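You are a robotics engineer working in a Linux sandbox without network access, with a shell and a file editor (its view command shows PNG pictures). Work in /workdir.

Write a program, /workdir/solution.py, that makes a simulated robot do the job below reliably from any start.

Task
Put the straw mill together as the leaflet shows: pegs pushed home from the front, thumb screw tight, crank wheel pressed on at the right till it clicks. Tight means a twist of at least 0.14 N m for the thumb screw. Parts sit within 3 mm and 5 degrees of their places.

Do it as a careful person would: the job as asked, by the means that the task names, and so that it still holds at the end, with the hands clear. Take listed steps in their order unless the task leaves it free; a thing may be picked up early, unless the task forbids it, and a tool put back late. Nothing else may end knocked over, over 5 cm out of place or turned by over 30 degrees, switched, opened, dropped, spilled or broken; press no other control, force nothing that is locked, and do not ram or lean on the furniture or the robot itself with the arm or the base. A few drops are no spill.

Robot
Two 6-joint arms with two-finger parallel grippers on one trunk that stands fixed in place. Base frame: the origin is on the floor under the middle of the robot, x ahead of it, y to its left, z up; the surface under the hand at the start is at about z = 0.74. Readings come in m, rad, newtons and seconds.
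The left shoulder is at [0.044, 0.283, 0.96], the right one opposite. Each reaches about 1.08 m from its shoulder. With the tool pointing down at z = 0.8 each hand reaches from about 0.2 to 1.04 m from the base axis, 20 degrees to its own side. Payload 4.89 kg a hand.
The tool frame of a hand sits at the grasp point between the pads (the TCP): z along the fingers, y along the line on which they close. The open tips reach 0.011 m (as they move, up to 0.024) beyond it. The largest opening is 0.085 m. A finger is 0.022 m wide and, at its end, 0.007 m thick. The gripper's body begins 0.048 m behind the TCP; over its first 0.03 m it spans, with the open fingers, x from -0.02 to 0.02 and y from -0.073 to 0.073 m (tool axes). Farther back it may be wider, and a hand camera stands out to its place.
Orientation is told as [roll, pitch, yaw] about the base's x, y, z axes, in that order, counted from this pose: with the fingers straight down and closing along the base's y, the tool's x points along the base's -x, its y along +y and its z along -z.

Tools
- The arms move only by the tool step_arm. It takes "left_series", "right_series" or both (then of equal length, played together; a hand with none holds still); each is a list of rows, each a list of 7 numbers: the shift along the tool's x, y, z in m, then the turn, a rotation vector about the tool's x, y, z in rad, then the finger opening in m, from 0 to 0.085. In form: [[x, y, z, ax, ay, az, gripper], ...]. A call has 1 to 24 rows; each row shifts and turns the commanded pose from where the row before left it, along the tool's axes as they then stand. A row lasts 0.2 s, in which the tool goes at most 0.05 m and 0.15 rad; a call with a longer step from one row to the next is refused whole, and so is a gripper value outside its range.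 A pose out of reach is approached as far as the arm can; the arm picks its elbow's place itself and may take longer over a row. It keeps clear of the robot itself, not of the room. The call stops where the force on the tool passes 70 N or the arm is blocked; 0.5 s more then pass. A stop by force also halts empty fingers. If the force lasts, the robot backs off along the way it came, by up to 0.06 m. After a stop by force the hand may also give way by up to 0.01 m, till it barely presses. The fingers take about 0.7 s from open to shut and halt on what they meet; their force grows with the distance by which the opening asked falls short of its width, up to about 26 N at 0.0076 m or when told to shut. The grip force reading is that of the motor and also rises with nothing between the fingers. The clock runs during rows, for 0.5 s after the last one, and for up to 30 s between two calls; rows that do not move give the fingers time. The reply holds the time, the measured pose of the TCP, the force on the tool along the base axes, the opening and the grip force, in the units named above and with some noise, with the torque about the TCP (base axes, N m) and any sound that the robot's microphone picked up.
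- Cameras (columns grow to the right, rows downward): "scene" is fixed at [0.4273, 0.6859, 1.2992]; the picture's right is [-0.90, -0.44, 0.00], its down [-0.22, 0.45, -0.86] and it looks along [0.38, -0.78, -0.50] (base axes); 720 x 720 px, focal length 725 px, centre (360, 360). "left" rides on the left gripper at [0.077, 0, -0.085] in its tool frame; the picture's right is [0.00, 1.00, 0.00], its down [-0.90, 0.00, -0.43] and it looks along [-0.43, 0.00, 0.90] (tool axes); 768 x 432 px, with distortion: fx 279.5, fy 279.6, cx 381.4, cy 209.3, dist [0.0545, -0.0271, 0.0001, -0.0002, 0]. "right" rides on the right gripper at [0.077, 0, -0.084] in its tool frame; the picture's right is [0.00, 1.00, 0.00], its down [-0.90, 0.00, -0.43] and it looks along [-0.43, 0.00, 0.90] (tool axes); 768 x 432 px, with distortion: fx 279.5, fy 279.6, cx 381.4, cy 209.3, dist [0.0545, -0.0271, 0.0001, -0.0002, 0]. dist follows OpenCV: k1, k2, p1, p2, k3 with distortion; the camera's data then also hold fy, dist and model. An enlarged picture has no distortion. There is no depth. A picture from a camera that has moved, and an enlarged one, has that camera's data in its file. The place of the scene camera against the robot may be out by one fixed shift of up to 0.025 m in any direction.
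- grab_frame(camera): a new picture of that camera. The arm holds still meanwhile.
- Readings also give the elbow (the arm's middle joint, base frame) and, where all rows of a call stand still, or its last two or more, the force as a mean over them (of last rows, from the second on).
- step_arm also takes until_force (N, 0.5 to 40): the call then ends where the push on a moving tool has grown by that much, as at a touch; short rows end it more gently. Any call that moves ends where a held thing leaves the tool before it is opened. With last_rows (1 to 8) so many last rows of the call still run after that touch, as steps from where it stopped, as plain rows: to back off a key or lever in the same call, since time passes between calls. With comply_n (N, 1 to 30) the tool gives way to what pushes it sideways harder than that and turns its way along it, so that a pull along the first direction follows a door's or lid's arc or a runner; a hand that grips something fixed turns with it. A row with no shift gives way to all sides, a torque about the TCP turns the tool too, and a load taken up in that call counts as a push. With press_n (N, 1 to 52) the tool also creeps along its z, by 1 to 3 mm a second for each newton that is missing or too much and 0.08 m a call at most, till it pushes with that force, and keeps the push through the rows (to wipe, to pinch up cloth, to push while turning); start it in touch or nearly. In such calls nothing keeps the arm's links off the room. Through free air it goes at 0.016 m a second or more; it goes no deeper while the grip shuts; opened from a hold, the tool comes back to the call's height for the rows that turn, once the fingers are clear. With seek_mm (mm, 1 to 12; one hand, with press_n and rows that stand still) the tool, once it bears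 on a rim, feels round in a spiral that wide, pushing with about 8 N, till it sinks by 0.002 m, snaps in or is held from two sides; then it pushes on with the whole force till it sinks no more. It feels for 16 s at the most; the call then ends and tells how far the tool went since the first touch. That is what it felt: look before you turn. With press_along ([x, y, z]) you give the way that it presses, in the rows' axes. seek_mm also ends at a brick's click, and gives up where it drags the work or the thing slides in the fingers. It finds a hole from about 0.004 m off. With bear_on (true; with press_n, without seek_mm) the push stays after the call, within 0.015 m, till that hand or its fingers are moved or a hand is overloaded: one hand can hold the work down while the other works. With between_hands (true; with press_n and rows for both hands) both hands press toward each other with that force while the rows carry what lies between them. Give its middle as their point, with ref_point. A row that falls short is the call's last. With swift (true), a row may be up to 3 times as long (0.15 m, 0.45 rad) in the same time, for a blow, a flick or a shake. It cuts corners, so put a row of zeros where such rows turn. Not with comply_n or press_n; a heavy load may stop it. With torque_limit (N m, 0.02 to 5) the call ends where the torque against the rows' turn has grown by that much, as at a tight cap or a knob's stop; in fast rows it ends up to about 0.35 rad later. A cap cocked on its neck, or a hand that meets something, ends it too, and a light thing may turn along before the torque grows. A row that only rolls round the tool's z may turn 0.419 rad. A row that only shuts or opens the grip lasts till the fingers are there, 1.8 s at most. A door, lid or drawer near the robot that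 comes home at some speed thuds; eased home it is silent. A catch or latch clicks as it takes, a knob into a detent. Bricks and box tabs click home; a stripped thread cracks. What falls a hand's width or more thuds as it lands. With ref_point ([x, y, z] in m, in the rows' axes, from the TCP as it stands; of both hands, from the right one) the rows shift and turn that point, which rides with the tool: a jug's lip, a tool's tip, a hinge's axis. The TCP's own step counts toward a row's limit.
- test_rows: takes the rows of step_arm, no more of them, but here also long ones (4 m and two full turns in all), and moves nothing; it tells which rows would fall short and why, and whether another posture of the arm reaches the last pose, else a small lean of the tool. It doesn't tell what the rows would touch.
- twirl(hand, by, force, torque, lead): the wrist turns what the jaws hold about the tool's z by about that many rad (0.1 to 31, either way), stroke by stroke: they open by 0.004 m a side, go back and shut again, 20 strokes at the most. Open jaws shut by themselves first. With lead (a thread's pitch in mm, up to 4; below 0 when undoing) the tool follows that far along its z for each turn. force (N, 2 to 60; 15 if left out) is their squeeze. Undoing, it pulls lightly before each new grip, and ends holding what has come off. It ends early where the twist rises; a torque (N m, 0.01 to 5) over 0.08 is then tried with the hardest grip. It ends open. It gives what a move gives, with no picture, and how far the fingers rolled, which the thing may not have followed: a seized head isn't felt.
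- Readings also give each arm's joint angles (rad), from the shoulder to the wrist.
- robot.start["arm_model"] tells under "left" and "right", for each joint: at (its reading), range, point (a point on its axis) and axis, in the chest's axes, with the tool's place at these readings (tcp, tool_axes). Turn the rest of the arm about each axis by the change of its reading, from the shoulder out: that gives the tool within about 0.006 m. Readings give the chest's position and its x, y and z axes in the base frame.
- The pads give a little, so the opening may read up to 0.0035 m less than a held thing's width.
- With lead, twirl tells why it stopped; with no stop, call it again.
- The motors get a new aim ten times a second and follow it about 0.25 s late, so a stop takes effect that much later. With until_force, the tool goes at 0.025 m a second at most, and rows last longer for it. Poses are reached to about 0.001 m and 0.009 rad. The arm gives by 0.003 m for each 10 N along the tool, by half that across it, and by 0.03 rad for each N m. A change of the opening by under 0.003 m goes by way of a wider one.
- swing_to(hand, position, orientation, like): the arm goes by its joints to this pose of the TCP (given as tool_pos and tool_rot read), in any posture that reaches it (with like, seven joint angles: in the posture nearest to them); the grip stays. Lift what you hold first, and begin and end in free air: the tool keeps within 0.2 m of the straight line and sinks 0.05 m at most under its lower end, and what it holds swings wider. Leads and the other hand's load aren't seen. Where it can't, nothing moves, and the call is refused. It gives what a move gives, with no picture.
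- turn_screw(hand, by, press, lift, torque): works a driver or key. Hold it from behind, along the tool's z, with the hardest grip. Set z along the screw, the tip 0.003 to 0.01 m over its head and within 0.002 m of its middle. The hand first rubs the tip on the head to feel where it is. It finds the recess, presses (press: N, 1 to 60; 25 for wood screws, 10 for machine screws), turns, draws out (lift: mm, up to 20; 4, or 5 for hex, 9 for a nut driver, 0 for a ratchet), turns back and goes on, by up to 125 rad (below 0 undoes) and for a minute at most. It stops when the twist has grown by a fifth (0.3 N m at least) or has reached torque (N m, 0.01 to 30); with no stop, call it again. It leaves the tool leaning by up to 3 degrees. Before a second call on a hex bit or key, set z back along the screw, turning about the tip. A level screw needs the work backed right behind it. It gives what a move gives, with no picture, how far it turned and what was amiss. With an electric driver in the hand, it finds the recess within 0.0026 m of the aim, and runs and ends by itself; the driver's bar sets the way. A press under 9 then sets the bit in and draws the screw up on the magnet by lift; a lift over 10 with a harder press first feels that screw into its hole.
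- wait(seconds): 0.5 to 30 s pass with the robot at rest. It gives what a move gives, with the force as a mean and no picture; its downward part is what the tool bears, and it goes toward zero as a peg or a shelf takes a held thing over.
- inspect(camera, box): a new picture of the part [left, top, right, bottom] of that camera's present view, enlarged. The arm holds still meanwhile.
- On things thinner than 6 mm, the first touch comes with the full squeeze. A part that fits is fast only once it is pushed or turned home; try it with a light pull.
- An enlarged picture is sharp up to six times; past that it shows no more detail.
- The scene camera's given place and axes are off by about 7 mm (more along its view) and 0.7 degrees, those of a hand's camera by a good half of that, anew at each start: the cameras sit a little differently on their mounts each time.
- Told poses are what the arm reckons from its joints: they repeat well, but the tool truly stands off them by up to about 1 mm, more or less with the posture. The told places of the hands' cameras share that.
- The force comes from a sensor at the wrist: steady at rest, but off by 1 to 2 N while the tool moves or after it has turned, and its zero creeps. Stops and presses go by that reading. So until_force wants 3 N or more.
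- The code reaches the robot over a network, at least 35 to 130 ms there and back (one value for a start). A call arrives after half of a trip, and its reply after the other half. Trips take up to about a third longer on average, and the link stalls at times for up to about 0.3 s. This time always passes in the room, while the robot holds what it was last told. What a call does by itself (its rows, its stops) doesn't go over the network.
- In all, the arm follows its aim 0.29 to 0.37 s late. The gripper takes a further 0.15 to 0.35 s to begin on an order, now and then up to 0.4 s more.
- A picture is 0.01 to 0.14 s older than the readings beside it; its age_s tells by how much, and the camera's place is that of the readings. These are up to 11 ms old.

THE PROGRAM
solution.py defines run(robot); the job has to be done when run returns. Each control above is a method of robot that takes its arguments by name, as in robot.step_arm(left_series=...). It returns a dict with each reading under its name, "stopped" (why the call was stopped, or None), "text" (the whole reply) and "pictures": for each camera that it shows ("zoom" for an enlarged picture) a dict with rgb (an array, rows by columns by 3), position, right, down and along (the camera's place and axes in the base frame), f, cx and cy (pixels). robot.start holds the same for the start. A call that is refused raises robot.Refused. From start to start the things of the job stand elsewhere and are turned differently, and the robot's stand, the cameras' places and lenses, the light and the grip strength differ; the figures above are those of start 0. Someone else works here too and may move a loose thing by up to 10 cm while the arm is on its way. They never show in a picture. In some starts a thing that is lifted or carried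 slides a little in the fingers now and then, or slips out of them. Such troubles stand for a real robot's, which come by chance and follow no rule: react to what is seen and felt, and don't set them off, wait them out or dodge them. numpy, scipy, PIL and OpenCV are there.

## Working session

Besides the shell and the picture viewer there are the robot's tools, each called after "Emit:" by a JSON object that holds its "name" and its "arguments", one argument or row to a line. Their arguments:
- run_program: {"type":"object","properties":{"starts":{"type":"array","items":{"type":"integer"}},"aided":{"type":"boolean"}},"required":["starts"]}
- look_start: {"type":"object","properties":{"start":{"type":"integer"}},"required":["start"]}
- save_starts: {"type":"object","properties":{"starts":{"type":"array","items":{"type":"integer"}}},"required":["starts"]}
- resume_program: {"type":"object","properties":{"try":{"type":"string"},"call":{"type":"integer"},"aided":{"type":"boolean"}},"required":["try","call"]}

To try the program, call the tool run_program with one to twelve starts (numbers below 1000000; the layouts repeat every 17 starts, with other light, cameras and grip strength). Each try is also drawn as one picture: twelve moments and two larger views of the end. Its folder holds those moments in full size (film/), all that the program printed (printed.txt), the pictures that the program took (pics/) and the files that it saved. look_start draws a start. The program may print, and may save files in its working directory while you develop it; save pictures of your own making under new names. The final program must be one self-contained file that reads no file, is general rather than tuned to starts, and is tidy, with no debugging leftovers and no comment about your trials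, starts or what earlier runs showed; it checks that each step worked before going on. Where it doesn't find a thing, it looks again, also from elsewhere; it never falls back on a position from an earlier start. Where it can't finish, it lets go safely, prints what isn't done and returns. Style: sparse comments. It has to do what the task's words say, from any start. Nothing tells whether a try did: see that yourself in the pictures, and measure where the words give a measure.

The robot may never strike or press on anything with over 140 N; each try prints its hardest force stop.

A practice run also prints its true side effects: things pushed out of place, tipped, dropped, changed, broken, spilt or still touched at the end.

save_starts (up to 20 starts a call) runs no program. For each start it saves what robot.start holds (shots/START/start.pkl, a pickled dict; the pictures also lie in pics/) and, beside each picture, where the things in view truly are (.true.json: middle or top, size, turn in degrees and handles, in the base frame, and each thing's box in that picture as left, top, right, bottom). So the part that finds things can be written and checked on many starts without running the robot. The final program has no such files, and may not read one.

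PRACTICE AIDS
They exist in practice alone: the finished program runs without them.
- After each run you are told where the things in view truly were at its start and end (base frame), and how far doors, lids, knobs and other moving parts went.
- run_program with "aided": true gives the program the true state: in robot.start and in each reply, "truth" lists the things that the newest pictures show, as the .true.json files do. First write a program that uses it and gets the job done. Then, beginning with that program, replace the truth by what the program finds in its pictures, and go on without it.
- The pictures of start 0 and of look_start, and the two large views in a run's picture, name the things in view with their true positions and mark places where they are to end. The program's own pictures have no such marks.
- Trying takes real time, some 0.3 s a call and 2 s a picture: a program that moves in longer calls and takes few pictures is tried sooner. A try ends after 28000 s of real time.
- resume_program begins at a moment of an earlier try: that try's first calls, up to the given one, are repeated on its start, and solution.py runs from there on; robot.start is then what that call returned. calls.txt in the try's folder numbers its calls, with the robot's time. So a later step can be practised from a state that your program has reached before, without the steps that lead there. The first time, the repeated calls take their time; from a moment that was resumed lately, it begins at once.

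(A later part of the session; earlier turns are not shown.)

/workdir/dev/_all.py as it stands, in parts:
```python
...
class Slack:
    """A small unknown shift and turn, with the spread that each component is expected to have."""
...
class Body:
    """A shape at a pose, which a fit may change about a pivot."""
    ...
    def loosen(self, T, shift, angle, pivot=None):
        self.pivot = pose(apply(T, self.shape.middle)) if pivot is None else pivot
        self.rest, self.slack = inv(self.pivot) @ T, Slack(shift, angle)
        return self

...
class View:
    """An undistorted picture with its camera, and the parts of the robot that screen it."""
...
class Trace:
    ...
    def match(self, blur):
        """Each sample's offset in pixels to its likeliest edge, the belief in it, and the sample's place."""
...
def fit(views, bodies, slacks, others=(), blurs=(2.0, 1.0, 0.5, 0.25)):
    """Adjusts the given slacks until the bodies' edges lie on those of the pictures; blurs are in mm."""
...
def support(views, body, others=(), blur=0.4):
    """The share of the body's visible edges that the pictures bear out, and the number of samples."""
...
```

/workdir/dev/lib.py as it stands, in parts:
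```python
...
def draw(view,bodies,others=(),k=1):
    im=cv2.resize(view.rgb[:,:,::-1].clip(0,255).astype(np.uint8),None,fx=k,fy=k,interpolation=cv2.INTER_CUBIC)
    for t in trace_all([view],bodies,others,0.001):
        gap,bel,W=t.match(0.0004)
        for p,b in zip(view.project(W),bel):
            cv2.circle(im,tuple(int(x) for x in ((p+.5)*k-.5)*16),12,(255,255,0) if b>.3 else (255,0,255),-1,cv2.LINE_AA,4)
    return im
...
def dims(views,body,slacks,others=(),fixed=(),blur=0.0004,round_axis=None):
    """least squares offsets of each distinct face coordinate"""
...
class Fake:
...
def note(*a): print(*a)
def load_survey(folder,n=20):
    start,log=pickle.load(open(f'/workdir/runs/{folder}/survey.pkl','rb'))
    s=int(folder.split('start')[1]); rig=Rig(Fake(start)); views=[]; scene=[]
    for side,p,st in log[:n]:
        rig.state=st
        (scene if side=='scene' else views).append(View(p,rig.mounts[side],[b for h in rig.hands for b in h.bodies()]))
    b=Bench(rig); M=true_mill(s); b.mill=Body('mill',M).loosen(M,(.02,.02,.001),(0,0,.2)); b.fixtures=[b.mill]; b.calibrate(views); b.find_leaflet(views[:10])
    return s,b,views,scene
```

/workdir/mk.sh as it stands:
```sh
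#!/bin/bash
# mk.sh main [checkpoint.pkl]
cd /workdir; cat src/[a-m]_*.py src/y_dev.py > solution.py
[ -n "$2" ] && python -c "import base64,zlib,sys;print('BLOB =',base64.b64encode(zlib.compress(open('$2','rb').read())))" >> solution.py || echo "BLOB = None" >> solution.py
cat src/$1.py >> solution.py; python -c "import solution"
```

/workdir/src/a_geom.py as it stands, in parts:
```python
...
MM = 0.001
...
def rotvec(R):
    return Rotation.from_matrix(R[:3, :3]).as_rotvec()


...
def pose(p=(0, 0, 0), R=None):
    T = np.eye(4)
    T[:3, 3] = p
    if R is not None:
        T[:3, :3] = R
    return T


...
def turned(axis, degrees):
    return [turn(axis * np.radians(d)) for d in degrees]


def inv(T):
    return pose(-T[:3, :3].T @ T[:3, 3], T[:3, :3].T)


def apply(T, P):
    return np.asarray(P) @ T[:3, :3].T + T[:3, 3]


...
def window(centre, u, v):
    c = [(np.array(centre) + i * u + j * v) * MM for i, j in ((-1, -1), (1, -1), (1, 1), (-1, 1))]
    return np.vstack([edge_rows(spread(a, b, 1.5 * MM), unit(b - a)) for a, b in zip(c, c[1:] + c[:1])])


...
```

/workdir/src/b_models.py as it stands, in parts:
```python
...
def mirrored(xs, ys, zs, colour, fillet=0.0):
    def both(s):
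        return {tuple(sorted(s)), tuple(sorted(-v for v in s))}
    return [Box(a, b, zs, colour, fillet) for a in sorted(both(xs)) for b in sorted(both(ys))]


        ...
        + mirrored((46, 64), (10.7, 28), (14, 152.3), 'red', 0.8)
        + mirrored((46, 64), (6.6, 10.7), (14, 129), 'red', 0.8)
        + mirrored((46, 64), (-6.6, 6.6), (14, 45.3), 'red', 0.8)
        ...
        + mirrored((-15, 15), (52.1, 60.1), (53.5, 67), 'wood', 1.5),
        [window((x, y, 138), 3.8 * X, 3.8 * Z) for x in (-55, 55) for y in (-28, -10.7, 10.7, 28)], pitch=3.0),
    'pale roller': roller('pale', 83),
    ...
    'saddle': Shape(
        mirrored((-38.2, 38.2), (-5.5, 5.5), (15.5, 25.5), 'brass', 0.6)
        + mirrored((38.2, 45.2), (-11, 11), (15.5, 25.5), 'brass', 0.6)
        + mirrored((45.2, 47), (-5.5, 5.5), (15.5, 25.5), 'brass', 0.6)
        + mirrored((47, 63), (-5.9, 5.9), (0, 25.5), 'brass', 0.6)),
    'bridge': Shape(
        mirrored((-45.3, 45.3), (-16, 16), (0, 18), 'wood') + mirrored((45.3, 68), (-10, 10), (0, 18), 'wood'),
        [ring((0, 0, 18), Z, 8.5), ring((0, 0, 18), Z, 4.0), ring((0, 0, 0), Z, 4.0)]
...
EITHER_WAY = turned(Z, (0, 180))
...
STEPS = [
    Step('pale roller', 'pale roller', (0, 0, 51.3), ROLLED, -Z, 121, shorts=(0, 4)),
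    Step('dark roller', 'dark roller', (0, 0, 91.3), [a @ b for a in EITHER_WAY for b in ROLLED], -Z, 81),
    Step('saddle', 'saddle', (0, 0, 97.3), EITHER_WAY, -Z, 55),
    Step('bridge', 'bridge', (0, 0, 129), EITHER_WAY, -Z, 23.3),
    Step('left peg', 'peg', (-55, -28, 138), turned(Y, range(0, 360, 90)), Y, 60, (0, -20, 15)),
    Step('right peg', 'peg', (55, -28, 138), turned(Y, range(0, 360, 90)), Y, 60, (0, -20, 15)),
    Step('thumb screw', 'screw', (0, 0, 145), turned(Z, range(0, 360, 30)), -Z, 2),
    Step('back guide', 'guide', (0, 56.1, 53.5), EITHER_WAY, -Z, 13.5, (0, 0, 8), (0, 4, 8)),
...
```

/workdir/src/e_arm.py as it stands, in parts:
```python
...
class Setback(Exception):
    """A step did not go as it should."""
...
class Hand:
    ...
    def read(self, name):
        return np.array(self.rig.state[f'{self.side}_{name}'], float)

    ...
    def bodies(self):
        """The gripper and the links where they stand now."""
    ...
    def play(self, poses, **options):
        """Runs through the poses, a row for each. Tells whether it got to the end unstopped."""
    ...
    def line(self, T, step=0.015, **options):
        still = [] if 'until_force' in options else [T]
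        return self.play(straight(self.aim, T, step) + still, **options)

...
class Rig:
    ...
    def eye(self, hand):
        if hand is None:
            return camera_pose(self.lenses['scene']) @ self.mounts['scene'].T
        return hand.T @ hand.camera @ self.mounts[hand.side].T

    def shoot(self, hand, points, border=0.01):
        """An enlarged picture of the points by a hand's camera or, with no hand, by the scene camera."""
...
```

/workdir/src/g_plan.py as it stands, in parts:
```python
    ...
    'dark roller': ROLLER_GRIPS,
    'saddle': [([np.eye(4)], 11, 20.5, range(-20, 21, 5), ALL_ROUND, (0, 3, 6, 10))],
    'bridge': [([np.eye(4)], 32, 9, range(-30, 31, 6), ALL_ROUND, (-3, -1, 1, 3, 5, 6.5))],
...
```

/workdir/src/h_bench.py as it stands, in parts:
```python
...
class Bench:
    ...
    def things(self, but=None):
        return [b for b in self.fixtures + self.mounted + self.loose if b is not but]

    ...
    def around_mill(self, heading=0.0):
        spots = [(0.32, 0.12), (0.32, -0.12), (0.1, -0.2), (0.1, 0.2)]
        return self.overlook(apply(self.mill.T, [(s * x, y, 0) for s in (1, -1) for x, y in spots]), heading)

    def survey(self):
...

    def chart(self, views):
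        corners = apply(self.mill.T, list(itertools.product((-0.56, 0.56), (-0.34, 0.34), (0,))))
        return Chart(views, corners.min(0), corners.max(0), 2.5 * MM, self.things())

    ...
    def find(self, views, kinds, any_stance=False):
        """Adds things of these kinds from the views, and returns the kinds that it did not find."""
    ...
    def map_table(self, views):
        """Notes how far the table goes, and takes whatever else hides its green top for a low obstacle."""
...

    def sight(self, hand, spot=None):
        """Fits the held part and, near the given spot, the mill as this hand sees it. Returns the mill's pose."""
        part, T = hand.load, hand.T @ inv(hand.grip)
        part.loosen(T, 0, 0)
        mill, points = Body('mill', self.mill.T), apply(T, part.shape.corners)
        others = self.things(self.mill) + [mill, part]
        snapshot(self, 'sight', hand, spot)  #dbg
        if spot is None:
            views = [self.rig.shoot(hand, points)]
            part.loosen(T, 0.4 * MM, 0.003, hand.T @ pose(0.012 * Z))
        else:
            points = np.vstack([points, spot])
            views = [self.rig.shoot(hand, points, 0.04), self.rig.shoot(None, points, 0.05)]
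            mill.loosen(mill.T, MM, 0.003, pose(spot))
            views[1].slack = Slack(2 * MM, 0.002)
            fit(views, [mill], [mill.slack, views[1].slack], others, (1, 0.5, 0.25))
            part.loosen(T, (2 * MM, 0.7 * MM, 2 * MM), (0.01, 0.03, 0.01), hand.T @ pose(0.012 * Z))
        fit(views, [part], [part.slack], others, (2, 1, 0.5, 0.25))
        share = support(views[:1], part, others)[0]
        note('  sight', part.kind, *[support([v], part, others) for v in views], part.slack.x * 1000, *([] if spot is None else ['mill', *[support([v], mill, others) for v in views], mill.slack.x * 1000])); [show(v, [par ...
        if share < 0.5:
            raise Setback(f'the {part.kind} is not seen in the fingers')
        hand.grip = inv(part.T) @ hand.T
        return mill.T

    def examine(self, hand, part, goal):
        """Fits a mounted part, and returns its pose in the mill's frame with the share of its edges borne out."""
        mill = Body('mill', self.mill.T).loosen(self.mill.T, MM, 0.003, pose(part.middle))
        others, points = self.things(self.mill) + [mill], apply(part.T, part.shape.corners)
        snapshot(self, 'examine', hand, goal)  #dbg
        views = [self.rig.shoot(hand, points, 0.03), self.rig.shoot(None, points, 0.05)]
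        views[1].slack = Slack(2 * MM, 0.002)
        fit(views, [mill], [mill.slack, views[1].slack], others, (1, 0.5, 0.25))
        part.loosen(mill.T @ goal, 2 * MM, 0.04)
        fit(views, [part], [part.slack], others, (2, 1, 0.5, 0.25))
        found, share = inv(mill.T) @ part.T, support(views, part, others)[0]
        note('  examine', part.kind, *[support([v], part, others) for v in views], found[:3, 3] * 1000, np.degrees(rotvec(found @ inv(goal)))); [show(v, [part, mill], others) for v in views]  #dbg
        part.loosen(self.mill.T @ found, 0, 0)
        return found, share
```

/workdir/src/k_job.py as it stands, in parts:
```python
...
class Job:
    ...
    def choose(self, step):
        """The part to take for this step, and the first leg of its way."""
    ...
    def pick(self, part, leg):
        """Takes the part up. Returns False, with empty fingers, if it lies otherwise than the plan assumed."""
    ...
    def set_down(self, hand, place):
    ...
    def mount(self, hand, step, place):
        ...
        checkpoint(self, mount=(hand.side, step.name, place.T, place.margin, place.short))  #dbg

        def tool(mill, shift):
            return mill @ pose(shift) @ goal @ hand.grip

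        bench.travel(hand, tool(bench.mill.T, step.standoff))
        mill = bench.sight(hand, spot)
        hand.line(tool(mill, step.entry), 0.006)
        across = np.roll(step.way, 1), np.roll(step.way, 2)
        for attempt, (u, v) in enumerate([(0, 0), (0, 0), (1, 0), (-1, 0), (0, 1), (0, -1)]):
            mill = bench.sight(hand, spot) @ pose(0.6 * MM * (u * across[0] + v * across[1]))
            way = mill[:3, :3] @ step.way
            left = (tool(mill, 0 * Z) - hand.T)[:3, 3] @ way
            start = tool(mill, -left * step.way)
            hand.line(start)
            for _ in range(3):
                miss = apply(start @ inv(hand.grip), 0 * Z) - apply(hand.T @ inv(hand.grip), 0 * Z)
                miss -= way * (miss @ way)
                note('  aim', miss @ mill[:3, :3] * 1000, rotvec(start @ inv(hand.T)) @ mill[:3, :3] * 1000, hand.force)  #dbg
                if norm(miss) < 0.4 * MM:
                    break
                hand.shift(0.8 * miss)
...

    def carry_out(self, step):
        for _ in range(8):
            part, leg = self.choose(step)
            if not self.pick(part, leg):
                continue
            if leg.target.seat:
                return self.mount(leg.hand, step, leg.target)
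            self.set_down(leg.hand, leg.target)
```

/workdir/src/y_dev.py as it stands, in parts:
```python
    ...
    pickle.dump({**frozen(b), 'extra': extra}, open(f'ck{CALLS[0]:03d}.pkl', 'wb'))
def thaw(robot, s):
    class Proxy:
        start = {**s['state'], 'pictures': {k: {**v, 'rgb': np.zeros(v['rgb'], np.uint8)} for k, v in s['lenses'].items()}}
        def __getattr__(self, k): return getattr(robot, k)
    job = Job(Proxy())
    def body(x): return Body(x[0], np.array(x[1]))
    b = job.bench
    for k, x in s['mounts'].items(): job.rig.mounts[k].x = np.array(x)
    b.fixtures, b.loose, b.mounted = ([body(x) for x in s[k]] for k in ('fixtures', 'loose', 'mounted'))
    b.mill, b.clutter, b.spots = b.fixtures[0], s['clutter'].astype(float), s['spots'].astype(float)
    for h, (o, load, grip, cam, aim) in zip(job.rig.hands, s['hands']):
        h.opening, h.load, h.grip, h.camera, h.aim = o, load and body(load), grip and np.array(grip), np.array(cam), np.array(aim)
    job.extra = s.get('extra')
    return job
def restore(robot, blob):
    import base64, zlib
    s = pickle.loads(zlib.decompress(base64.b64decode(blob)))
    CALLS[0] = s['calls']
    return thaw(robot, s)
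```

View /workdir/views/a.png

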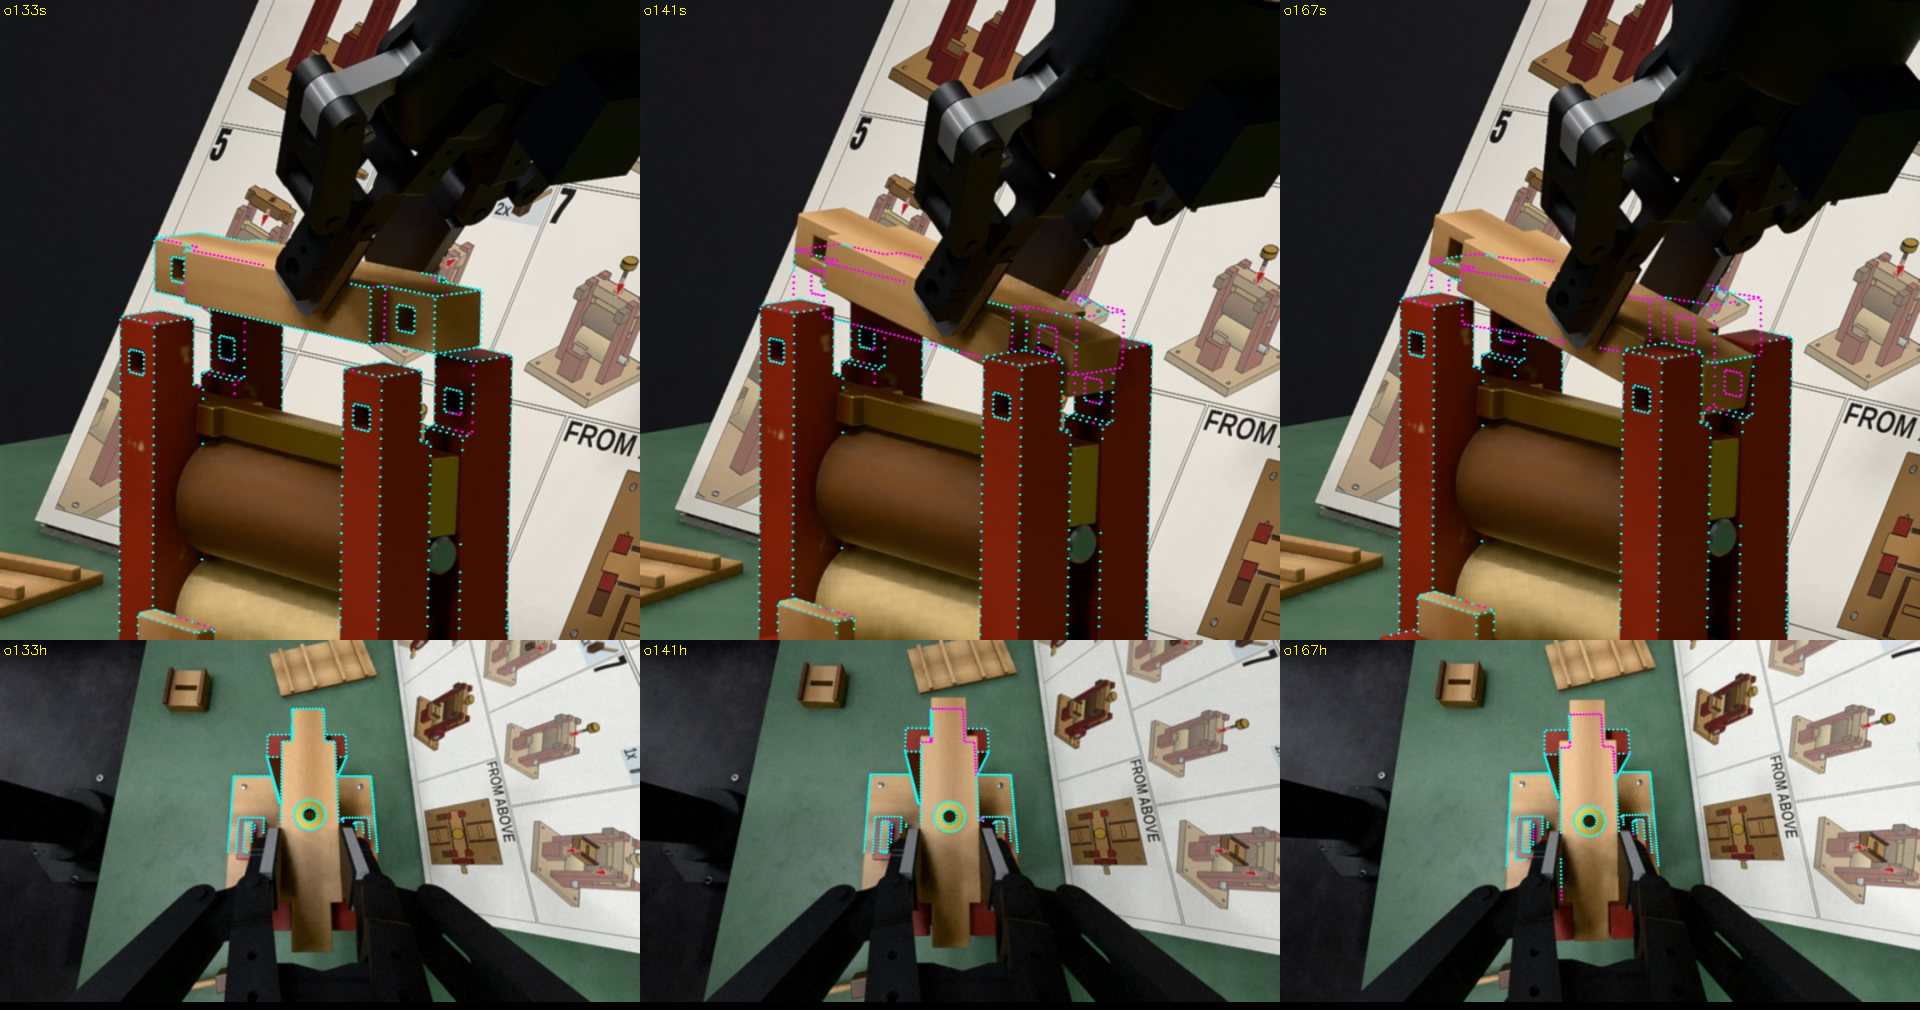

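```bash
cd /workdir && cat > dev/rep.py <<'E'
import sys,re
f,a,b,side=sys.argv[1],int(sys.argv[2]),int(sys.argv[3]),sys.argv[4]
for blk in open(f'/workdir/runs/{f}/replies.txt').read().split('\n\n['):
    L=blk.lstrip('[').split('\n'); n=int(L[0].split(']')[0])
    if a<=n<=b:
        keep=[l.split(': ')[1] for l in L if re.match(side+r'_(tool_pos|ft_force|moment|width)',l)]
        rest=[l[:int(sys.argv[5]) if len(sys.argv)>5 else 70] for l in L[1:] if l and not re.match(r'(left_|right_|clock|chest|left joints|right joints)',l)]
        print(n,re.sub(r"[{}']|'box.*|_series|step_arm ",'',L[0].split('] ')[1]),*keep,*([] if 'inspect' in L[0] else rest))
E
python dev/rep.py 012_start5 73 87 left; python dev/rep.py 012_start5 97 111 right; python dev/rep.py 012_start3 124 139 right
cat >> dev/lib.py <<'E'
_dev=open('/workdir/src/y_dev.py').read()
exec(_dev[_dev.index('def thaw'):_dev.index('def restore')])
def snapshot(*a): pass
def checkpoint(*a,**k): pass
SHOWN=[]
def show(v,bodies,others=()): SHOWN.append(draw(v,bodies,others))
def cases(folder,what=None):
    """yields (call, what, job, hand, arg, views): rig.photo replays the recorded pictures"""
    start,pics,snaps=pickle.load(open(f'/workdir/runs/{folder}/survey.pkl','rb'))
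    for j,(w,side,arg,i,s) in enumerate(snaps):
        if what and w!=what: continue
        job=thaw(Fake(None),s); rig=job.rig; views=[]
        for cam,p,st in pics[i:i+3]:
            if st['clock']>s['state']['clock']+1.5 and views and not np.allclose(st[f'{side}_tool_pos'],s['state'][f'{side}_tool_pos'],atol=4e-4): break
            rig.state=st; views.append(View(p,rig.mounts[cam],[b for h in rig.hands for b in h.bodies()]))
        queue=list(views); rig.photo=lambda *a,queue=queue: queue.pop(0)
        yield s['calls'],w,job,side and rig.hands[side=='left'],arg,views
E
cat > dev/r4.py <<'E'
from lib import *
for f in ('012_start3','012_start5'):
  for n,w,job,hand,spot,views in cases(f,'sight'):
    if spot is None or hand.load.kind not in('bridge','saddle') or n>135: continue
    part=hand.load; M=job.bench.sight(hand,spot); mill=Body('mill',M); others=job.bench.things(job.bench.mill)+[mill,part]
    part.loosen(part.T,.002,.02); mill.loosen(M,.001,.003)
    dims(views[:2],part,[part.slack],others,fixed=[('z',0.0)])
    dims(views[:2],mill,[mill.slack,views[1].slack],others,fixed=[('z',152.3)])
    if n==131: cv2.imwrite('/workdir/views/a.png',cv2.resize(views[1].rgb[200:500,100:620,::-1],None,fx=3,fy=3,interpolation=cv2.INTER_CUBIC))
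E
cd dev; python r4.py | grep -v sight
```

```text
73 left: 9, until_force: 6 [0.9008, 0.1156, 0.7811] [-0.1, -0.5, 0.3] [0.07, 0.0, 0.01] 0.0544
74 left: 3 [0.9009, 0.1156, 0.7816] [1.2, 0.8, 1.5] [-0.03, 0.05, -0.01] 0.04
75 left: 6 [0.9009, 0.1147, 0.8206] [0.7, 0.6, -2.4] [-0.07, 0.08, -0.01] 0.04
76 inspect camera: left, box: [113, 113, 637, 407]
77 left: 18 [0.8735, 0.0205, 1.0101] [0.3, 1.3, -4.7] [-0.18, -0.02, 0.04] 0.04
78 left: 18 [0.8321, -0.1235, 0.9503] [-0.2, 2.0, -8.4] [-0.25, -0.39, 0.12] 0.04
79 inspect camera: left, box: [20, 28, 737, 432]
80 inspect camera: scene, box: [249, 231, 381, 363]
81 left: 5 [0.8332, -0.1259, 0.9315] [0.1, 1.6, -9.3] [-0.2, -0.42, 0.14] 0.04
82 inspect camera: left, box: [4, 18, 739, 432]
83 inspect camera: scene, box: [250, 245, 381, 376]
84 left: 2 [0.8335, -0.1256, 0.9307] [-0.2, 1.7, -8.9] [-0.22, -0.43, 0.13] 0.04
85 left: 18, until_force: 5 [0.8329, -0.1258, 0.8867] [0.2, 0.5, -2.1] [-0.05, 0.02, -0.03] 0.0396
86 left: 18, until_force: 5 [0.8338, -0.126, 0.8469] [-0.5, 0.2, 0.8] [-0.03, 0.0, 0.0] 0.0396 stopped in row 18 (left hand): the force on the tool changed by as muc
87 left: 3 [0.8338, -0.1259, 0.8469] [0.0, -0.3, 0.5] [0.04, 0.03, 0.02] 0.0488
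97 right: 3 [0.7027, 0.1353, 0.7844] [-0.6, -0.3, 0.8] [0.15, -0.27, 0.01] 0.012
98 right: 6 [0.7026, 0.1348, 0.8248] [0.0, 0.0, -2.0] [0.0, 0.0, -0.01] 0.012
99 inspect camera: right, box: [122, 84, 639, 375]
100 right: 24 [0.8381, -0.1278, 0.9615] [1.8, -3.1, 3.8] [0.44, 0.34, -0.09] 0.012
101 inspect camera: right, box: [5, 0, 768, 429]
102 inspect camera: scene, box: [249, 239, 380, 370]
103 right: 5 [0.8393, -0.1287, 0.941] [2.1, -3.9, 3.9] [0.55, 0.38, -0.08] 0.012
104 inspect camera: right, box: [0, 0, 766, 431]
105 inspect camera: scene, box: [249, 250, 380, 381]
106 right: 2 [0.838, -0.1286, 0.9413] [2.1, -3.5, 3.8] [0.52, 0.4, -0.08] 0.012
107 right: 2 [0.8395, -0.129, 0.9407] [2.4, -3.9, 3.9] [0.55, 0.45, -0.08] 0.012
108 right: 2 [0.8394, -0.1289, 0.9408] [2.7, -4.0, 3.8] [0.56, 0.5, -0.08] 0.012
109 right: 13, until_force: 5 [0.8395, -0.1287, 0.9088] [-1.3, 0.1, -1.8] [0.01, -0.18, 0.01] 0.012
110 right: 12, until_force: 5 [0.8395, -0.129, 0.8815] [0.4, -0.7, -2.1] [0.09, 0.07, -0.01] 0.012 stopped in row 12 (right hand): the force on the tool changed by as mu
111 right: 3 [0.8395, -0.129, 0.8816] [0.6, -0.5, -0.3] [0.07, 0.09, 0.0] 0.0216
124 right: 3 [1.0645, -0.4428, 0.7694] [1.2, 0.4, -0.3] [-0.1, 0.1, -0.11] 0.0319
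125 right: 6 [1.0644, -0.4429, 0.8088] [0.4, 0.1, -1.3] [-0.05, -0.01, -0.05] 0.0319
126 inspect camera: right, box: [104, 79, 693, 410]
127 right: 23 [0.9888, -0.3187, 0.9997] [-1.2, 0.1, 0.6] [-0.02, -0.16, -0.08] 0.0319
128 right: 23 [0.8904, -0.1594, 0.9467] [-1.6, 1.3, -0.6] [-0.03, 0.03, -0.34] 0.0319
129 inspect camera: right, box: [34, 23, 760, 432]
130 inspect camera: scene, box: [274, 288, 418, 431]
131 right: 5 [0.8899, -0.159, 0.9268] [-1.8, 2.0, -0.9] [-0.07, 0.03, -0.36] 0.0319
132 inspect camera: right, box: [35, 24, 760, 432]
133 inspect camera: scene, box: [274, 295, 417, 438]
134 right: 2 [0.8895, -0.1596, 0.9262] [-1.4, 1.8, -0.1] [-0.13, 0.06, -0.36] 0.0319
135 right: 2 [0.8894, -0.1596, 0.9262] [-1.6, 2.3, -0.1] [-0.18, 0.04, -0.36] 0.0319
136 right: 2 [0.8894, -0.1596, 0.9262] [-1.2, 2.0, -0.4] [-0.13, 0.08, -0.32] 0.0319
137 right: 2 [0.8898, -0.1581, 0.9265] [-1.9, 2.2, -1.1] [-0.09, 0.0, -0.39] 0.0319
138 right: 13, until_force: 5 [0.8897, -0.159, 0.9123] [-0.2, -0.6, -0.2] [0.05, 0.02, -0.01] 0.0319 stopped in row 9 (right hand): the force on the tool changed by as muc
139 right: 3 [0.8897, -0.1589, 0.917] [-0.3, -0.6, 0.0] [0.0, 0.0, -0.03] 0.0319
saddle x38.2->37.73(0.47); y5.5->5.60(0.23); y5.9->5.79(0.10); y11.0->10.95(0.24); z15.5->15.51(0.13); z25.5->25.46(0.11)
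mill x46.0->45.94(0.16); x51.2->51.14(0.22); x58.8->58.79(0.23); x64.0->64.04(0.18); x85.0->84.86(0.42); y6.6->6.53(0.16); y10.7->10.80(0.10); y28.0->28.02(0.09); z129.0->129.15(0.14); z134.2->134.28(0.14); z141.8->142.22(0.14)
saddle x38.2->37.58(0.47); x45.2->45.18(0.49); y5.5->5.69(0.21); y5.9->5.81(0.10); y11.0->10.83(0.20); z15.5->15.52(0.13); z25.5->25.47(0.11)
mill x46.0->45.95(0.15); x51.2->51.14(0.21); x58.8->58.86(0.22); x64.0->64.00(0.17); x85.0->84.77(0.41); y6.6->6.43(0.15); y10.7->10.78(0.09); y28.0->28.04(0.09); z129.0->129.17(0.15); z134.2->134.34(0.14); z141.8->142.18(0.14)
bridge x45.3->44.98(0.28); x51.0->50.96(0.42); x59.0->58.66(0.38); x68.0->67.61(0.32); y10.0->9.88(0.08); y16.0->15.99(0.10); z5.0->5.03(0.18); z13.0->13.01(0.18); z18.0->17.71(0.09)
mill x46.0->45.98(0.16); x51.2->51.20(0.23); x58.8->58.86(0.24); x64.0->64.07(0.19); y6.6->6.50(0.15); y10.7->10.73(0.11); y28.0->28.02(0.10); z129.0->129.22(0.16); z134.2->134.48(0.15); z141.8->142.30(0.14)
bridge x4.0->3.94(0.43); x8.5->8.47(0.43); x45.3->45.08(0.17); x51.0->50.89(0.36); x59.0->58.83(0.27); x68.0->67.67(0.18); y4.0->3.93(0.42); y10.0->9.85(0.08); y16.0->15.92(0.08); z5.0->5.00(0.19); z13.0->12.90(0.18); z18.0->17.74(0.09)
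mill x15.0->14.96(0.27); x22.0->22.12(0.28); x46.0->46.07(0.15); x51.2->51.22(0.21); x58.8->58.94(0.22); x64.0->64.17(0.17); y6.6->6.41(0.14); y10.7->10.69(0.10); y28.0->27.97(0.09); y52.1->52.03(0.33); y60.1->60.16(0.25); y70.1->70.08(0.33); z67.0->67.35(0.23); z129.0->129.31(0.16); z134.2->134.43(0.16); z141.8->142.24(0.15)
saddle x38.2->37.54(0.32); x45.2->45.04(0.22); x47.0->46.75(0.22); x63.0->62.77(0.15); y5.5->5.64(0.08); y5.9->5.82(0.08); y11.0->10.95(0.13); z15.5->15.59(0.12); z25.5->25.49(0.11)
mill x15.0->14.68(0.28); x22.0->21.94(0.18); x46.0->46.03(0.17); x51.2->51.35(0.23); x58.8->58.94(0.24); x64.0->64.20(0.19); x85.0->85.41(0.28); y6.6->6.64(0.13); y10.7->10.74(0.09); y28.0->27.95(0.09); y42.1->42.44(0.21); y52.1->52.22(0.31); y60.1->60.34(0.33); y70.1->70.26(0.29); y90.0->90.53(0.33); z129.0->129.13(0.15); z134.2->134.45(0.14); z141.8->142.16(0.14)
saddle x38.2->37.64(0.29); x45.2->45.19(0.21); x47.0->46.89(0.22); x63.0->62.92(0.15); y5.5->5.67(0.07); y5.9->5.83(0.07); y11.0->10.95(0.13); z15.5->15.53(0.12); z25.5->25.50(0.11)
mill x15.0->14.64(0.25); x22.0->21.84(0.17); x46.0->46.04(0.17); x51.2->51.36(0.23); x58.8->58.98(0.24); x64.0->64.22(0.18); x85.0->85.34(0.28); y6.6->6.59(0.12); y10.7->10.78(0.09); y28.0->27.96(0.09); y42.1->42.40(0.21); y52.1->52.22(0.27); y60.1->60.29(0.31); y70.1->70.15(0.28); y90.0->90.46(0.33); z129.0->129.16(0.16); z134.2->134.51(0.14); z141.8->142.10(0.14)[ WARN:0@2.106] global loadsave.cpp:1063 imwrite_ Unsupported depth image for selected encoder is fallbacked to CV_8U.
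```

View /workdir/views/a.png

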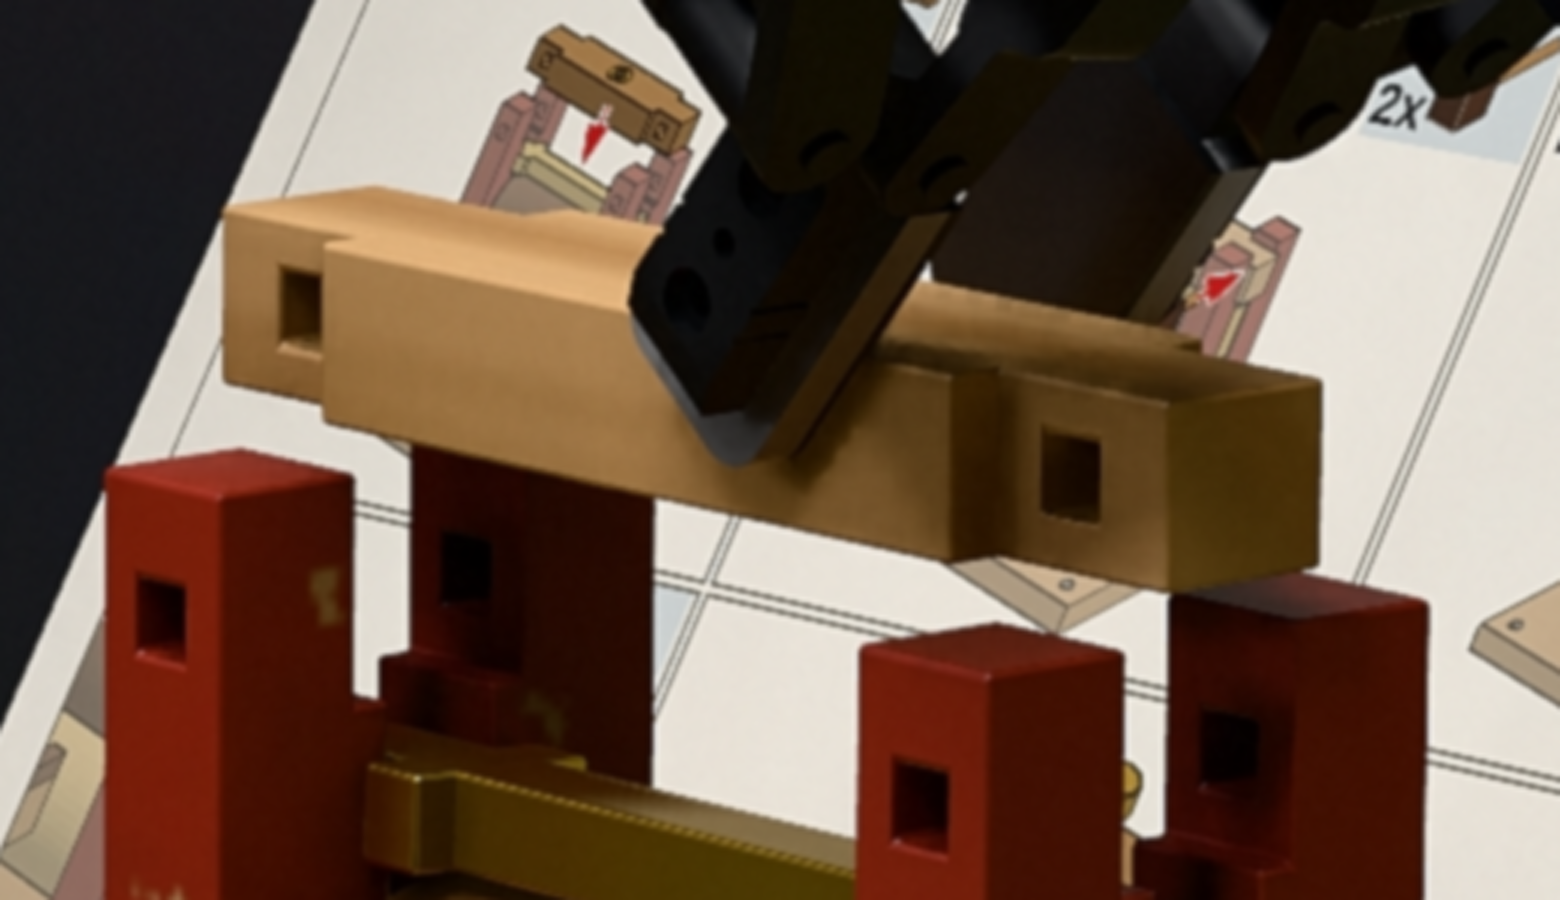

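```bash
cd /workdir && python - <<'E'
s=open('src/b_models.py').read()
s=s.replace("""        mirrored((-45.3, 45.3), (-16, 16), (0, 18), 'wood') + mirrored((45.3, 68), (-10, 10), (0, 18), 'wood'),""",
"""        mirrored((-45.3, 45.3), (-16, 16), (0, 18), 'wood', 0.6)
        + mirrored((45.3, 68), (-10, 10), (0, 18), 'wood', 0.6),""")
s=s.replace("(-38.2, 38.2), (-5.5, 5.5)","(-37.5, 37.5), (-5.8, 5.8)").replace("(38.2, 45.2)","(37.5, 45.2)").replace("(45.2, 47), (-5.5, 5.5)","(45.2, 47), (-5.8, 5.8)").replace("(47, 63), (-5.9, 5.9)","(47, 63), (-5.8, 5.8)")
s=s.replace("(14, 129)","(14, 129.3)").replace("window((x, y, 138), 3.8 * X, 3.8 * Z)","window((x, y, 138.3), 3.85 * X, 3.85 * Z)").replace("(0, 0, 129), EITHER_WAY, -Z, 23.3","(0, 0, 129.3), EITHER_WAY, -Z, 23").replace("-28, 138)","-28, 138.3)").replace("(0, 0, 145), turned","(0, 0, 145.3), turned")
open('src/b_models.py','w').write(s)

s=open('src/g_plan.py').read()
s=s.replace("'saddle': [([np.eye(4)], 11,","'saddle': [([np.eye(4)], 11.6,")
open('src/g_plan.py','w').write(s)

s=open('src/h_bench.py').read()
old=s[s.index("    def sight(self"):s.index("    def examine(")]
new='''    def sight(self, hand, spot=None):
        """Fits the held part and, near the given spot, the mill as this hand sees it. Returns the mill's pose."""
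        part, T, pads = hand.load, hand.T @ inv(hand.grip), hand.T @ pose(0.016 * Z)
        part.loosen(T, 0, 0)
        mill, points = Body('mill', self.mill.T), apply(T, part.shape.corners)
        others = self.things(self.mill) + [mill, part]
        snapshot(self, 'sight', hand, spot)  #dbg
        if spot is None:
            views = [self.rig.shoot(hand, points)]
        else:
            points = np.vstack([points, spot])
            views = [self.rig.shoot(hand, points, 0.04), self.rig.shoot(None, points, 0.05)]
            mill.loosen(mill.T, MM, 0.003, pose(spot))
            views[1].slack = Slack(2 * MM, 0.002)
            fit(views, [mill], [mill.slack, views[1].slack], others, (1, 0.5, 0.25))

        def refine(start, freedom):
            part.loosen(start, np.array([freedom, 1, freedom]) * 0.5 * MM, np.array([1, freedom, 1]) * 0.005, pads)
            fit(views, [part], [part.slack], others)
            return support(views, part, others)[0], part.T

        share, found = refine(T, 1 if spot is None else 4)
        if share < 0.8:
            slid = [pads @ pose(np.array([x, 0, z]) * MM) @ A @ inv(pads) @ T for A in turned(Y, range(-30, 31, 5))
                    for x, z in ((0, 0), (-5, 0), (5, 0), (0, -5), (0, 5))]
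            slid.sort(key=lambda S: -support(views, part.loosen(S, 0, 0), others, 1.5)[0])
            other = max((refine(S, 8) for S in slid[:4]), key=lambda pair: pair[0])
            note('  slid?', share, other[0])  #dbg
            if other[0] > share + 0.04:
                share, found = other
        part.loosen(found, 0, 0)
        note('  sight', part.kind, *[support([v], part, others) for v in views], (inv(pads) @ found @ inv(T) @ pads)[:3, 3] * 1000, rotvec(inv(pads) @ found @ inv(T) @ pads) * 1000, *([] if spot is None else ['mill', *[support([v], mill, others) for v in views], mill.slack.x[:3] * 1000])); [show(v, [part, mill], others) for v in views]  #dbg
        if share < 0.55:
            raise Setback(f'the {part.kind} is not seen in the fingers')
        hand.grip = inv(part.T) @ hand.T
        return mill.T

'''
s=s.replace(old,new)
s=s.replace('''    def chart(self, views):''','''    def resurvey(self, kinds):
        views = self.around_mill()
        self.loose, self.fixtures = [], [b for b in self.fixtures if b.kind != 'block']
        missing = self.find(views, kinds + ['block'])
        self.find(views, missing, True)
        self.map_table(views)

    def chart(self, views):''')
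open('src/h_bench.py','w').write(s)

s=open('src/k_job.py').read()
old=s[s.index("        across = np.roll"):s.index("            left = (tool(mill, 0 * Z) - hand.T)[:3, 3] @ way\n            note('  in'")]
new='''        u, v = np.roll(step.way, 1), np.roll(step.way, 2)
        for attempt in range(6):
            mill = bench.sight(hand, spot)
            way = mill[:3, :3] @ step.way
            left = (tool(mill, 0 * Z) - hand.T)[:3, 3] @ way
            free = True
            if left > step.depth - 2 * MM:
                hand.line(tool(mill, -(step.depth + 1.5 * MM) * step.way), 2 * MM)
                note('  aim', (tool(mill, -step.depth * step.way) - hand.T)[:3, 3] @ mill[:3, :3] * 1000, rotvec(tool(mill, 0 * Z) @ inv(hand.T)) @ mill[:3, :3] * 1000)  #dbg
                k = np.linspace(0, 1, 24)
                radius, angle = np.interp(k, (0.15, 0.6, 0.85, 1), (0, 1.2, 1.2, 0)) * MM, 19 * k + attempt
                depth = step.depth - np.interp(k, (0, 0.15, 1), (-0.5, 1.5, 4)) * MM
                free = hand.play([tool(mill, r * (np.cos(a) * u + np.sin(a) * v) - d * step.way) for r, a, d in zip(radius, angle, depth)], until_force=14)
                left = (tool(mill, 0 * Z) - hand.T)[:3, 3] @ way
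                note('  wiggled', (step.depth - left) * 1000, free, hand.force, hand.read('moment') * 100)  #dbg
            if free:
                hand.line(tool(mill, -(place.short or -3 * MM) * step.way), 2.5 * MM, until_force=6 + 2 * attempt)
'''
s=s.replace(old,new)
old=s[s.index("    def carry_out("):]
new='''    def carry_out(self, step):
        for _ in range(8):
            part, leg = self.choose(step)
            try:
                if not self.pick(part, leg):
                    continue
                if leg.target.seat:
                    return self.mount(leg.hand, step, leg.target)
                self.set_down(leg.hand, leg.target)
            except Setback as setback:
                if leg.hand.load and leg.hand.width > leg.width - 4 * MM:
                    raise
                note('setback', setback)
                leg.hand.load = None
                self.bench.resurvey([s.kind for s in STEPS[len(self.bench.mounted):]])
        raise Setback('too many tries')
'''
s=s.replace(old,new)
open('src/k_job.py','w').write(s)
E
./mk.sh probe5; cat > dev/r5.py <<'E'
from lib import *
for n,w,job,hand,spot,views in cases('012_start3','sight'):
    if n>130:
        t=time.time(); job.bench.sight(hand,spot); print(n,time.time()-t)
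E
cd dev; python r5.py
```

```text
  sight bridge (1.0, 147) (0.9572136192832615, 291) [ 0.72  0.01 -0.83] [ 0.02  1.1  -2.2 ] mill (0.9882924632921183, 273) (0.9555707858432243, 457) [-1.05 -0.07  0.12]
131 0.42371678352355957
  slid? 0.4860401347983733 0.9779653552020957
  sight bridge (0.9997226734513073, 155) (0.959834256661086, 242) [-0.52  0.26 -0.8 ] [  2.28 170.96  -1.3 ] mill (0.968348981856933, 290) (0.9665104762099805, 439) [-0.76  0.05 -0.03]
139 2.2815945148468018
  slid? 0.460152857017345 0.98384968701336
  sight bridge (1.0, 176) (0.9678702768096472, 224) [-0.45  0.17 -0.58] [  0.05 219.34  -7.71] mill (0.9817695770122022, 320) (0.9607337607214698, 435) [-0.83  0.07  0.12]
147 2.3837881088256836
  slid? 0.5075647903133694 0.9863250458337708
  sight bridge (0.9968109500071639, 177) (0.9753751635996076, 222) [ 0.24 -0.24 -0.01] [ -3.74 200.36   7.54] mill (0.9701296593835333, 332) (0.963817610084085, 446) [-0.76 -0.05  0.19]
152 2.377216339111328
  slid? 0.4497070701129506 0.9904401542129689
  sight bridge (0.9987788212790218, 149) (0.9830839588734667, 220) [-0.24 -0.28  0.51] [ -2.41 198.49  12.58] mill (0.9686660043586558, 282) (0.9672297239319753, 431) [-0.9  -0.04 -0.04]
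157 2.2689507007598877
  slid? 0.4899749645745734 0.9963707031203901
  sight bridge (1.0, 158) (0.9929349397472418, 211) [-0.33 -0.25  1.91] [  2.09 207.62   5.75] mill (0.9793470067655606, 325) (0.966301838755925, 435) [-0.79 -0.05 -0.09]
165 2.2745018005371094
```

Emit:
{"name": "run_program", "arguments": {
  "starts": [0,5,3]
}}

```text
start 0: the program ran to its end; ended at 555 s after 257 calls; force stops 0; side effects: none; picture: runs/013_start0/film.png
truly, at the start (base frame, m): long pale roller middle [0.915, 0.178, 0.765], turned 81.0 degrees; short dark roller middle [0.995, 0.167, 0.765], turned 71.0 degrees; brass saddle middle [0.795, 0.348, 0.753], turned 6.0 degrees; beech bridge middle [0.97, -0.178, 0.749], turned -105.0 degrees; locking peg middle [0.748, -0.169, 0.749], turned -120.0 degrees; straw guide middle [0.673, 0.018, 0.75], turned 63.0 degrees; locking peg middle [0.748, -0.262, 0.749], turned -79.0 degrees; straw guide middle [0.708, 0.216, 0.75], turned 54.0 degrees; thumb screw middle [0.854, -0.309, 0.762], turned 88.0 degrees; crank wheel middle [0.745, -0.356, 0.76], turned 71.0 degrees; screw block middle [0.82, -0.35, 0.752], turned -90.0 degrees
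truly, at the end (base frame, m): long pale roller middle [0.839, -0.04, 0.792], turned 0.0 degrees; short dark roller middle [0.841, -0.03, 0.832], turned 0.0 degrees; brass saddle middle [0.84, -0.03, 0.85], turned -90.0 degrees; beech bridge middle [0.84, -0.03, 0.878], turned -90.0 degrees; locking peg middle [0.828, -0.085, 0.878], turned -84.0 degrees; straw guide middle [0.673, 0.018, 0.75], turned 63.0 degrees; locking peg middle [0.828, 0.025, 0.878], turned -91.0 degrees; straw guide middle [0.708, 0.216, 0.75], turned 54.0 degrees; thumb screw middle [0.84, -0.03, 0.893], turned 161.0 degrees; crank wheel middle [0.745, -0.356, 0.76], turned 71.0 degrees; roller rest middle [0.955, 0.177, 0.745], turned -104.0 degrees; beaded caul middle [0.71, -0.605, 0.747], turned -90.0 degrees; straw mill leaflet middle [1.162, -0.04, 0.873], turned -89.0 degrees
no way was found to bring the screw to its place

start 5: the program ran to its end; ended at 494 s after 232 calls; force stops 0; side effects: none; picture: runs/013_start5/film.png
truly, at the start (base frame, m): long pale roller middle [0.824, 0.121, 0.765], turned 89.0 degrees; short dark roller middle [0.904, 0.12, 0.765], turned 79.0 degrees; brass saddle middle [0.704, 0.134, 0.753], turned 27.0 degrees; beech bridge middle [0.93, -0.424, 0.749], turned 115.0 degrees; locking peg middle [0.835, -0.288, 0.749], turned 52.0 degrees; straw guide middle [1.01, 0.108, 0.75], turned -71.0 degrees; locking peg middle [0.698, -0.339, 0.749], turned -96.0 degrees; straw guide middle [0.682, 0.232, 0.75], turned 129.0 degrees; thumb screw middle [0.817, -0.416, 0.762], turned 45.0 degrees; crank wheel middle [0.712, -0.408, 0.76], turned -118.0 degrees; screw block middle [0.82, -0.448, 0.752], turned -111.0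 degrees
truly, at the end (base frame, m): long pale roller middle [0.841, -0.139, 0.792], turned -180.0 degrees; short dark roller middle [0.839, -0.13, 0.832], turned 0.0 degrees; brass saddle middle [0.84, -0.13, 0.85], turned -90.0 degrees; beech bridge middle [0.84, -0.13, 0.878], turned -90.0 degrees; locking peg middle [0.829, -0.184, 0.878], turned -90.0 degrees; straw guide middle [1.01, 0.108, 0.75], turned -71.0 degrees; locking peg middle [0.83, -0.075, 0.878], turned -90.0 degrees; straw guide middle [0.682, 0.232, 0.75], turned 129.0 degrees; thumb screw middle [0.84, -0.13, 0.893], turned 42.0 degrees; crank wheel middle [0.712, -0.408, 0.76], turned -118.0 degrees; roller rest middle [0.864, 0.125, 0.745], turned -97.0 degrees
no way was found to bring the screw to its place

start 3: the program ran to its end; ended at 514 s after 238 calls; force stops 0; side effects: none; picture: runs/013_start3/film.png
truly, at the start (base frame, m): long pale roller middle [0.885, 0.123, 0.765], turned 110.0 degrees; short dark roller middle [0.96, 0.152, 0.765], turned 100.0 degrees; brass saddle middle [0.765, -0.047, 0.753], turned 60.0 degrees; beech bridge middle [1.086, -0.463, 0.749], turned 138.0 degrees; locking peg middle [0.78, -0.281, 0.749], turned 100.0 degrees; straw guide middle [0.723, 0.09, 0.75], turned 179.0 degrees; locking peg middle [0.966, -0.372, 0.749], turned -87.0 degrees; straw guide middle [0.954, 0.288, 0.75], turned 41.0 degrees; thumb screw middle [0.92, -0.301, 0.762], turned 100.0 degrees; crank wheel middle [0.797, -0.42, 0.76], turned -93.0 degrees
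truly, at the end (base frame, m): long pale roller middle [0.89, -0.14, 0.792], turned 180.0 degrees; short dark roller middle [0.891, -0.131, 0.832], turned 0.0 degrees; brass saddle middle [0.89, -0.13, 0.85], turned 90.0 degrees; beech bridge middle [0.89, -0.13, 0.878], turned -90.0 degrees; locking peg middle [0.878, -0.185, 0.878], turned -91.0 degrees; straw guide middle [0.723, 0.09, 0.75], turned 179.0 degrees; locking peg middle [0.878, -0.075, 0.878], turned -90.0 degrees; straw guide middle [0.954, 0.288, 0.75], turned 41.0 degrees; thumb screw middle [0.89, -0.13, 0.893], turned -80.0 degrees; crank wheel middle [0.797, -0.42, 0.76], turned -93.0 degrees; roller rest middle [0.922, 0.142, 0.745], turned -76.0 degrees
no way was found to bring the screw to its place
```

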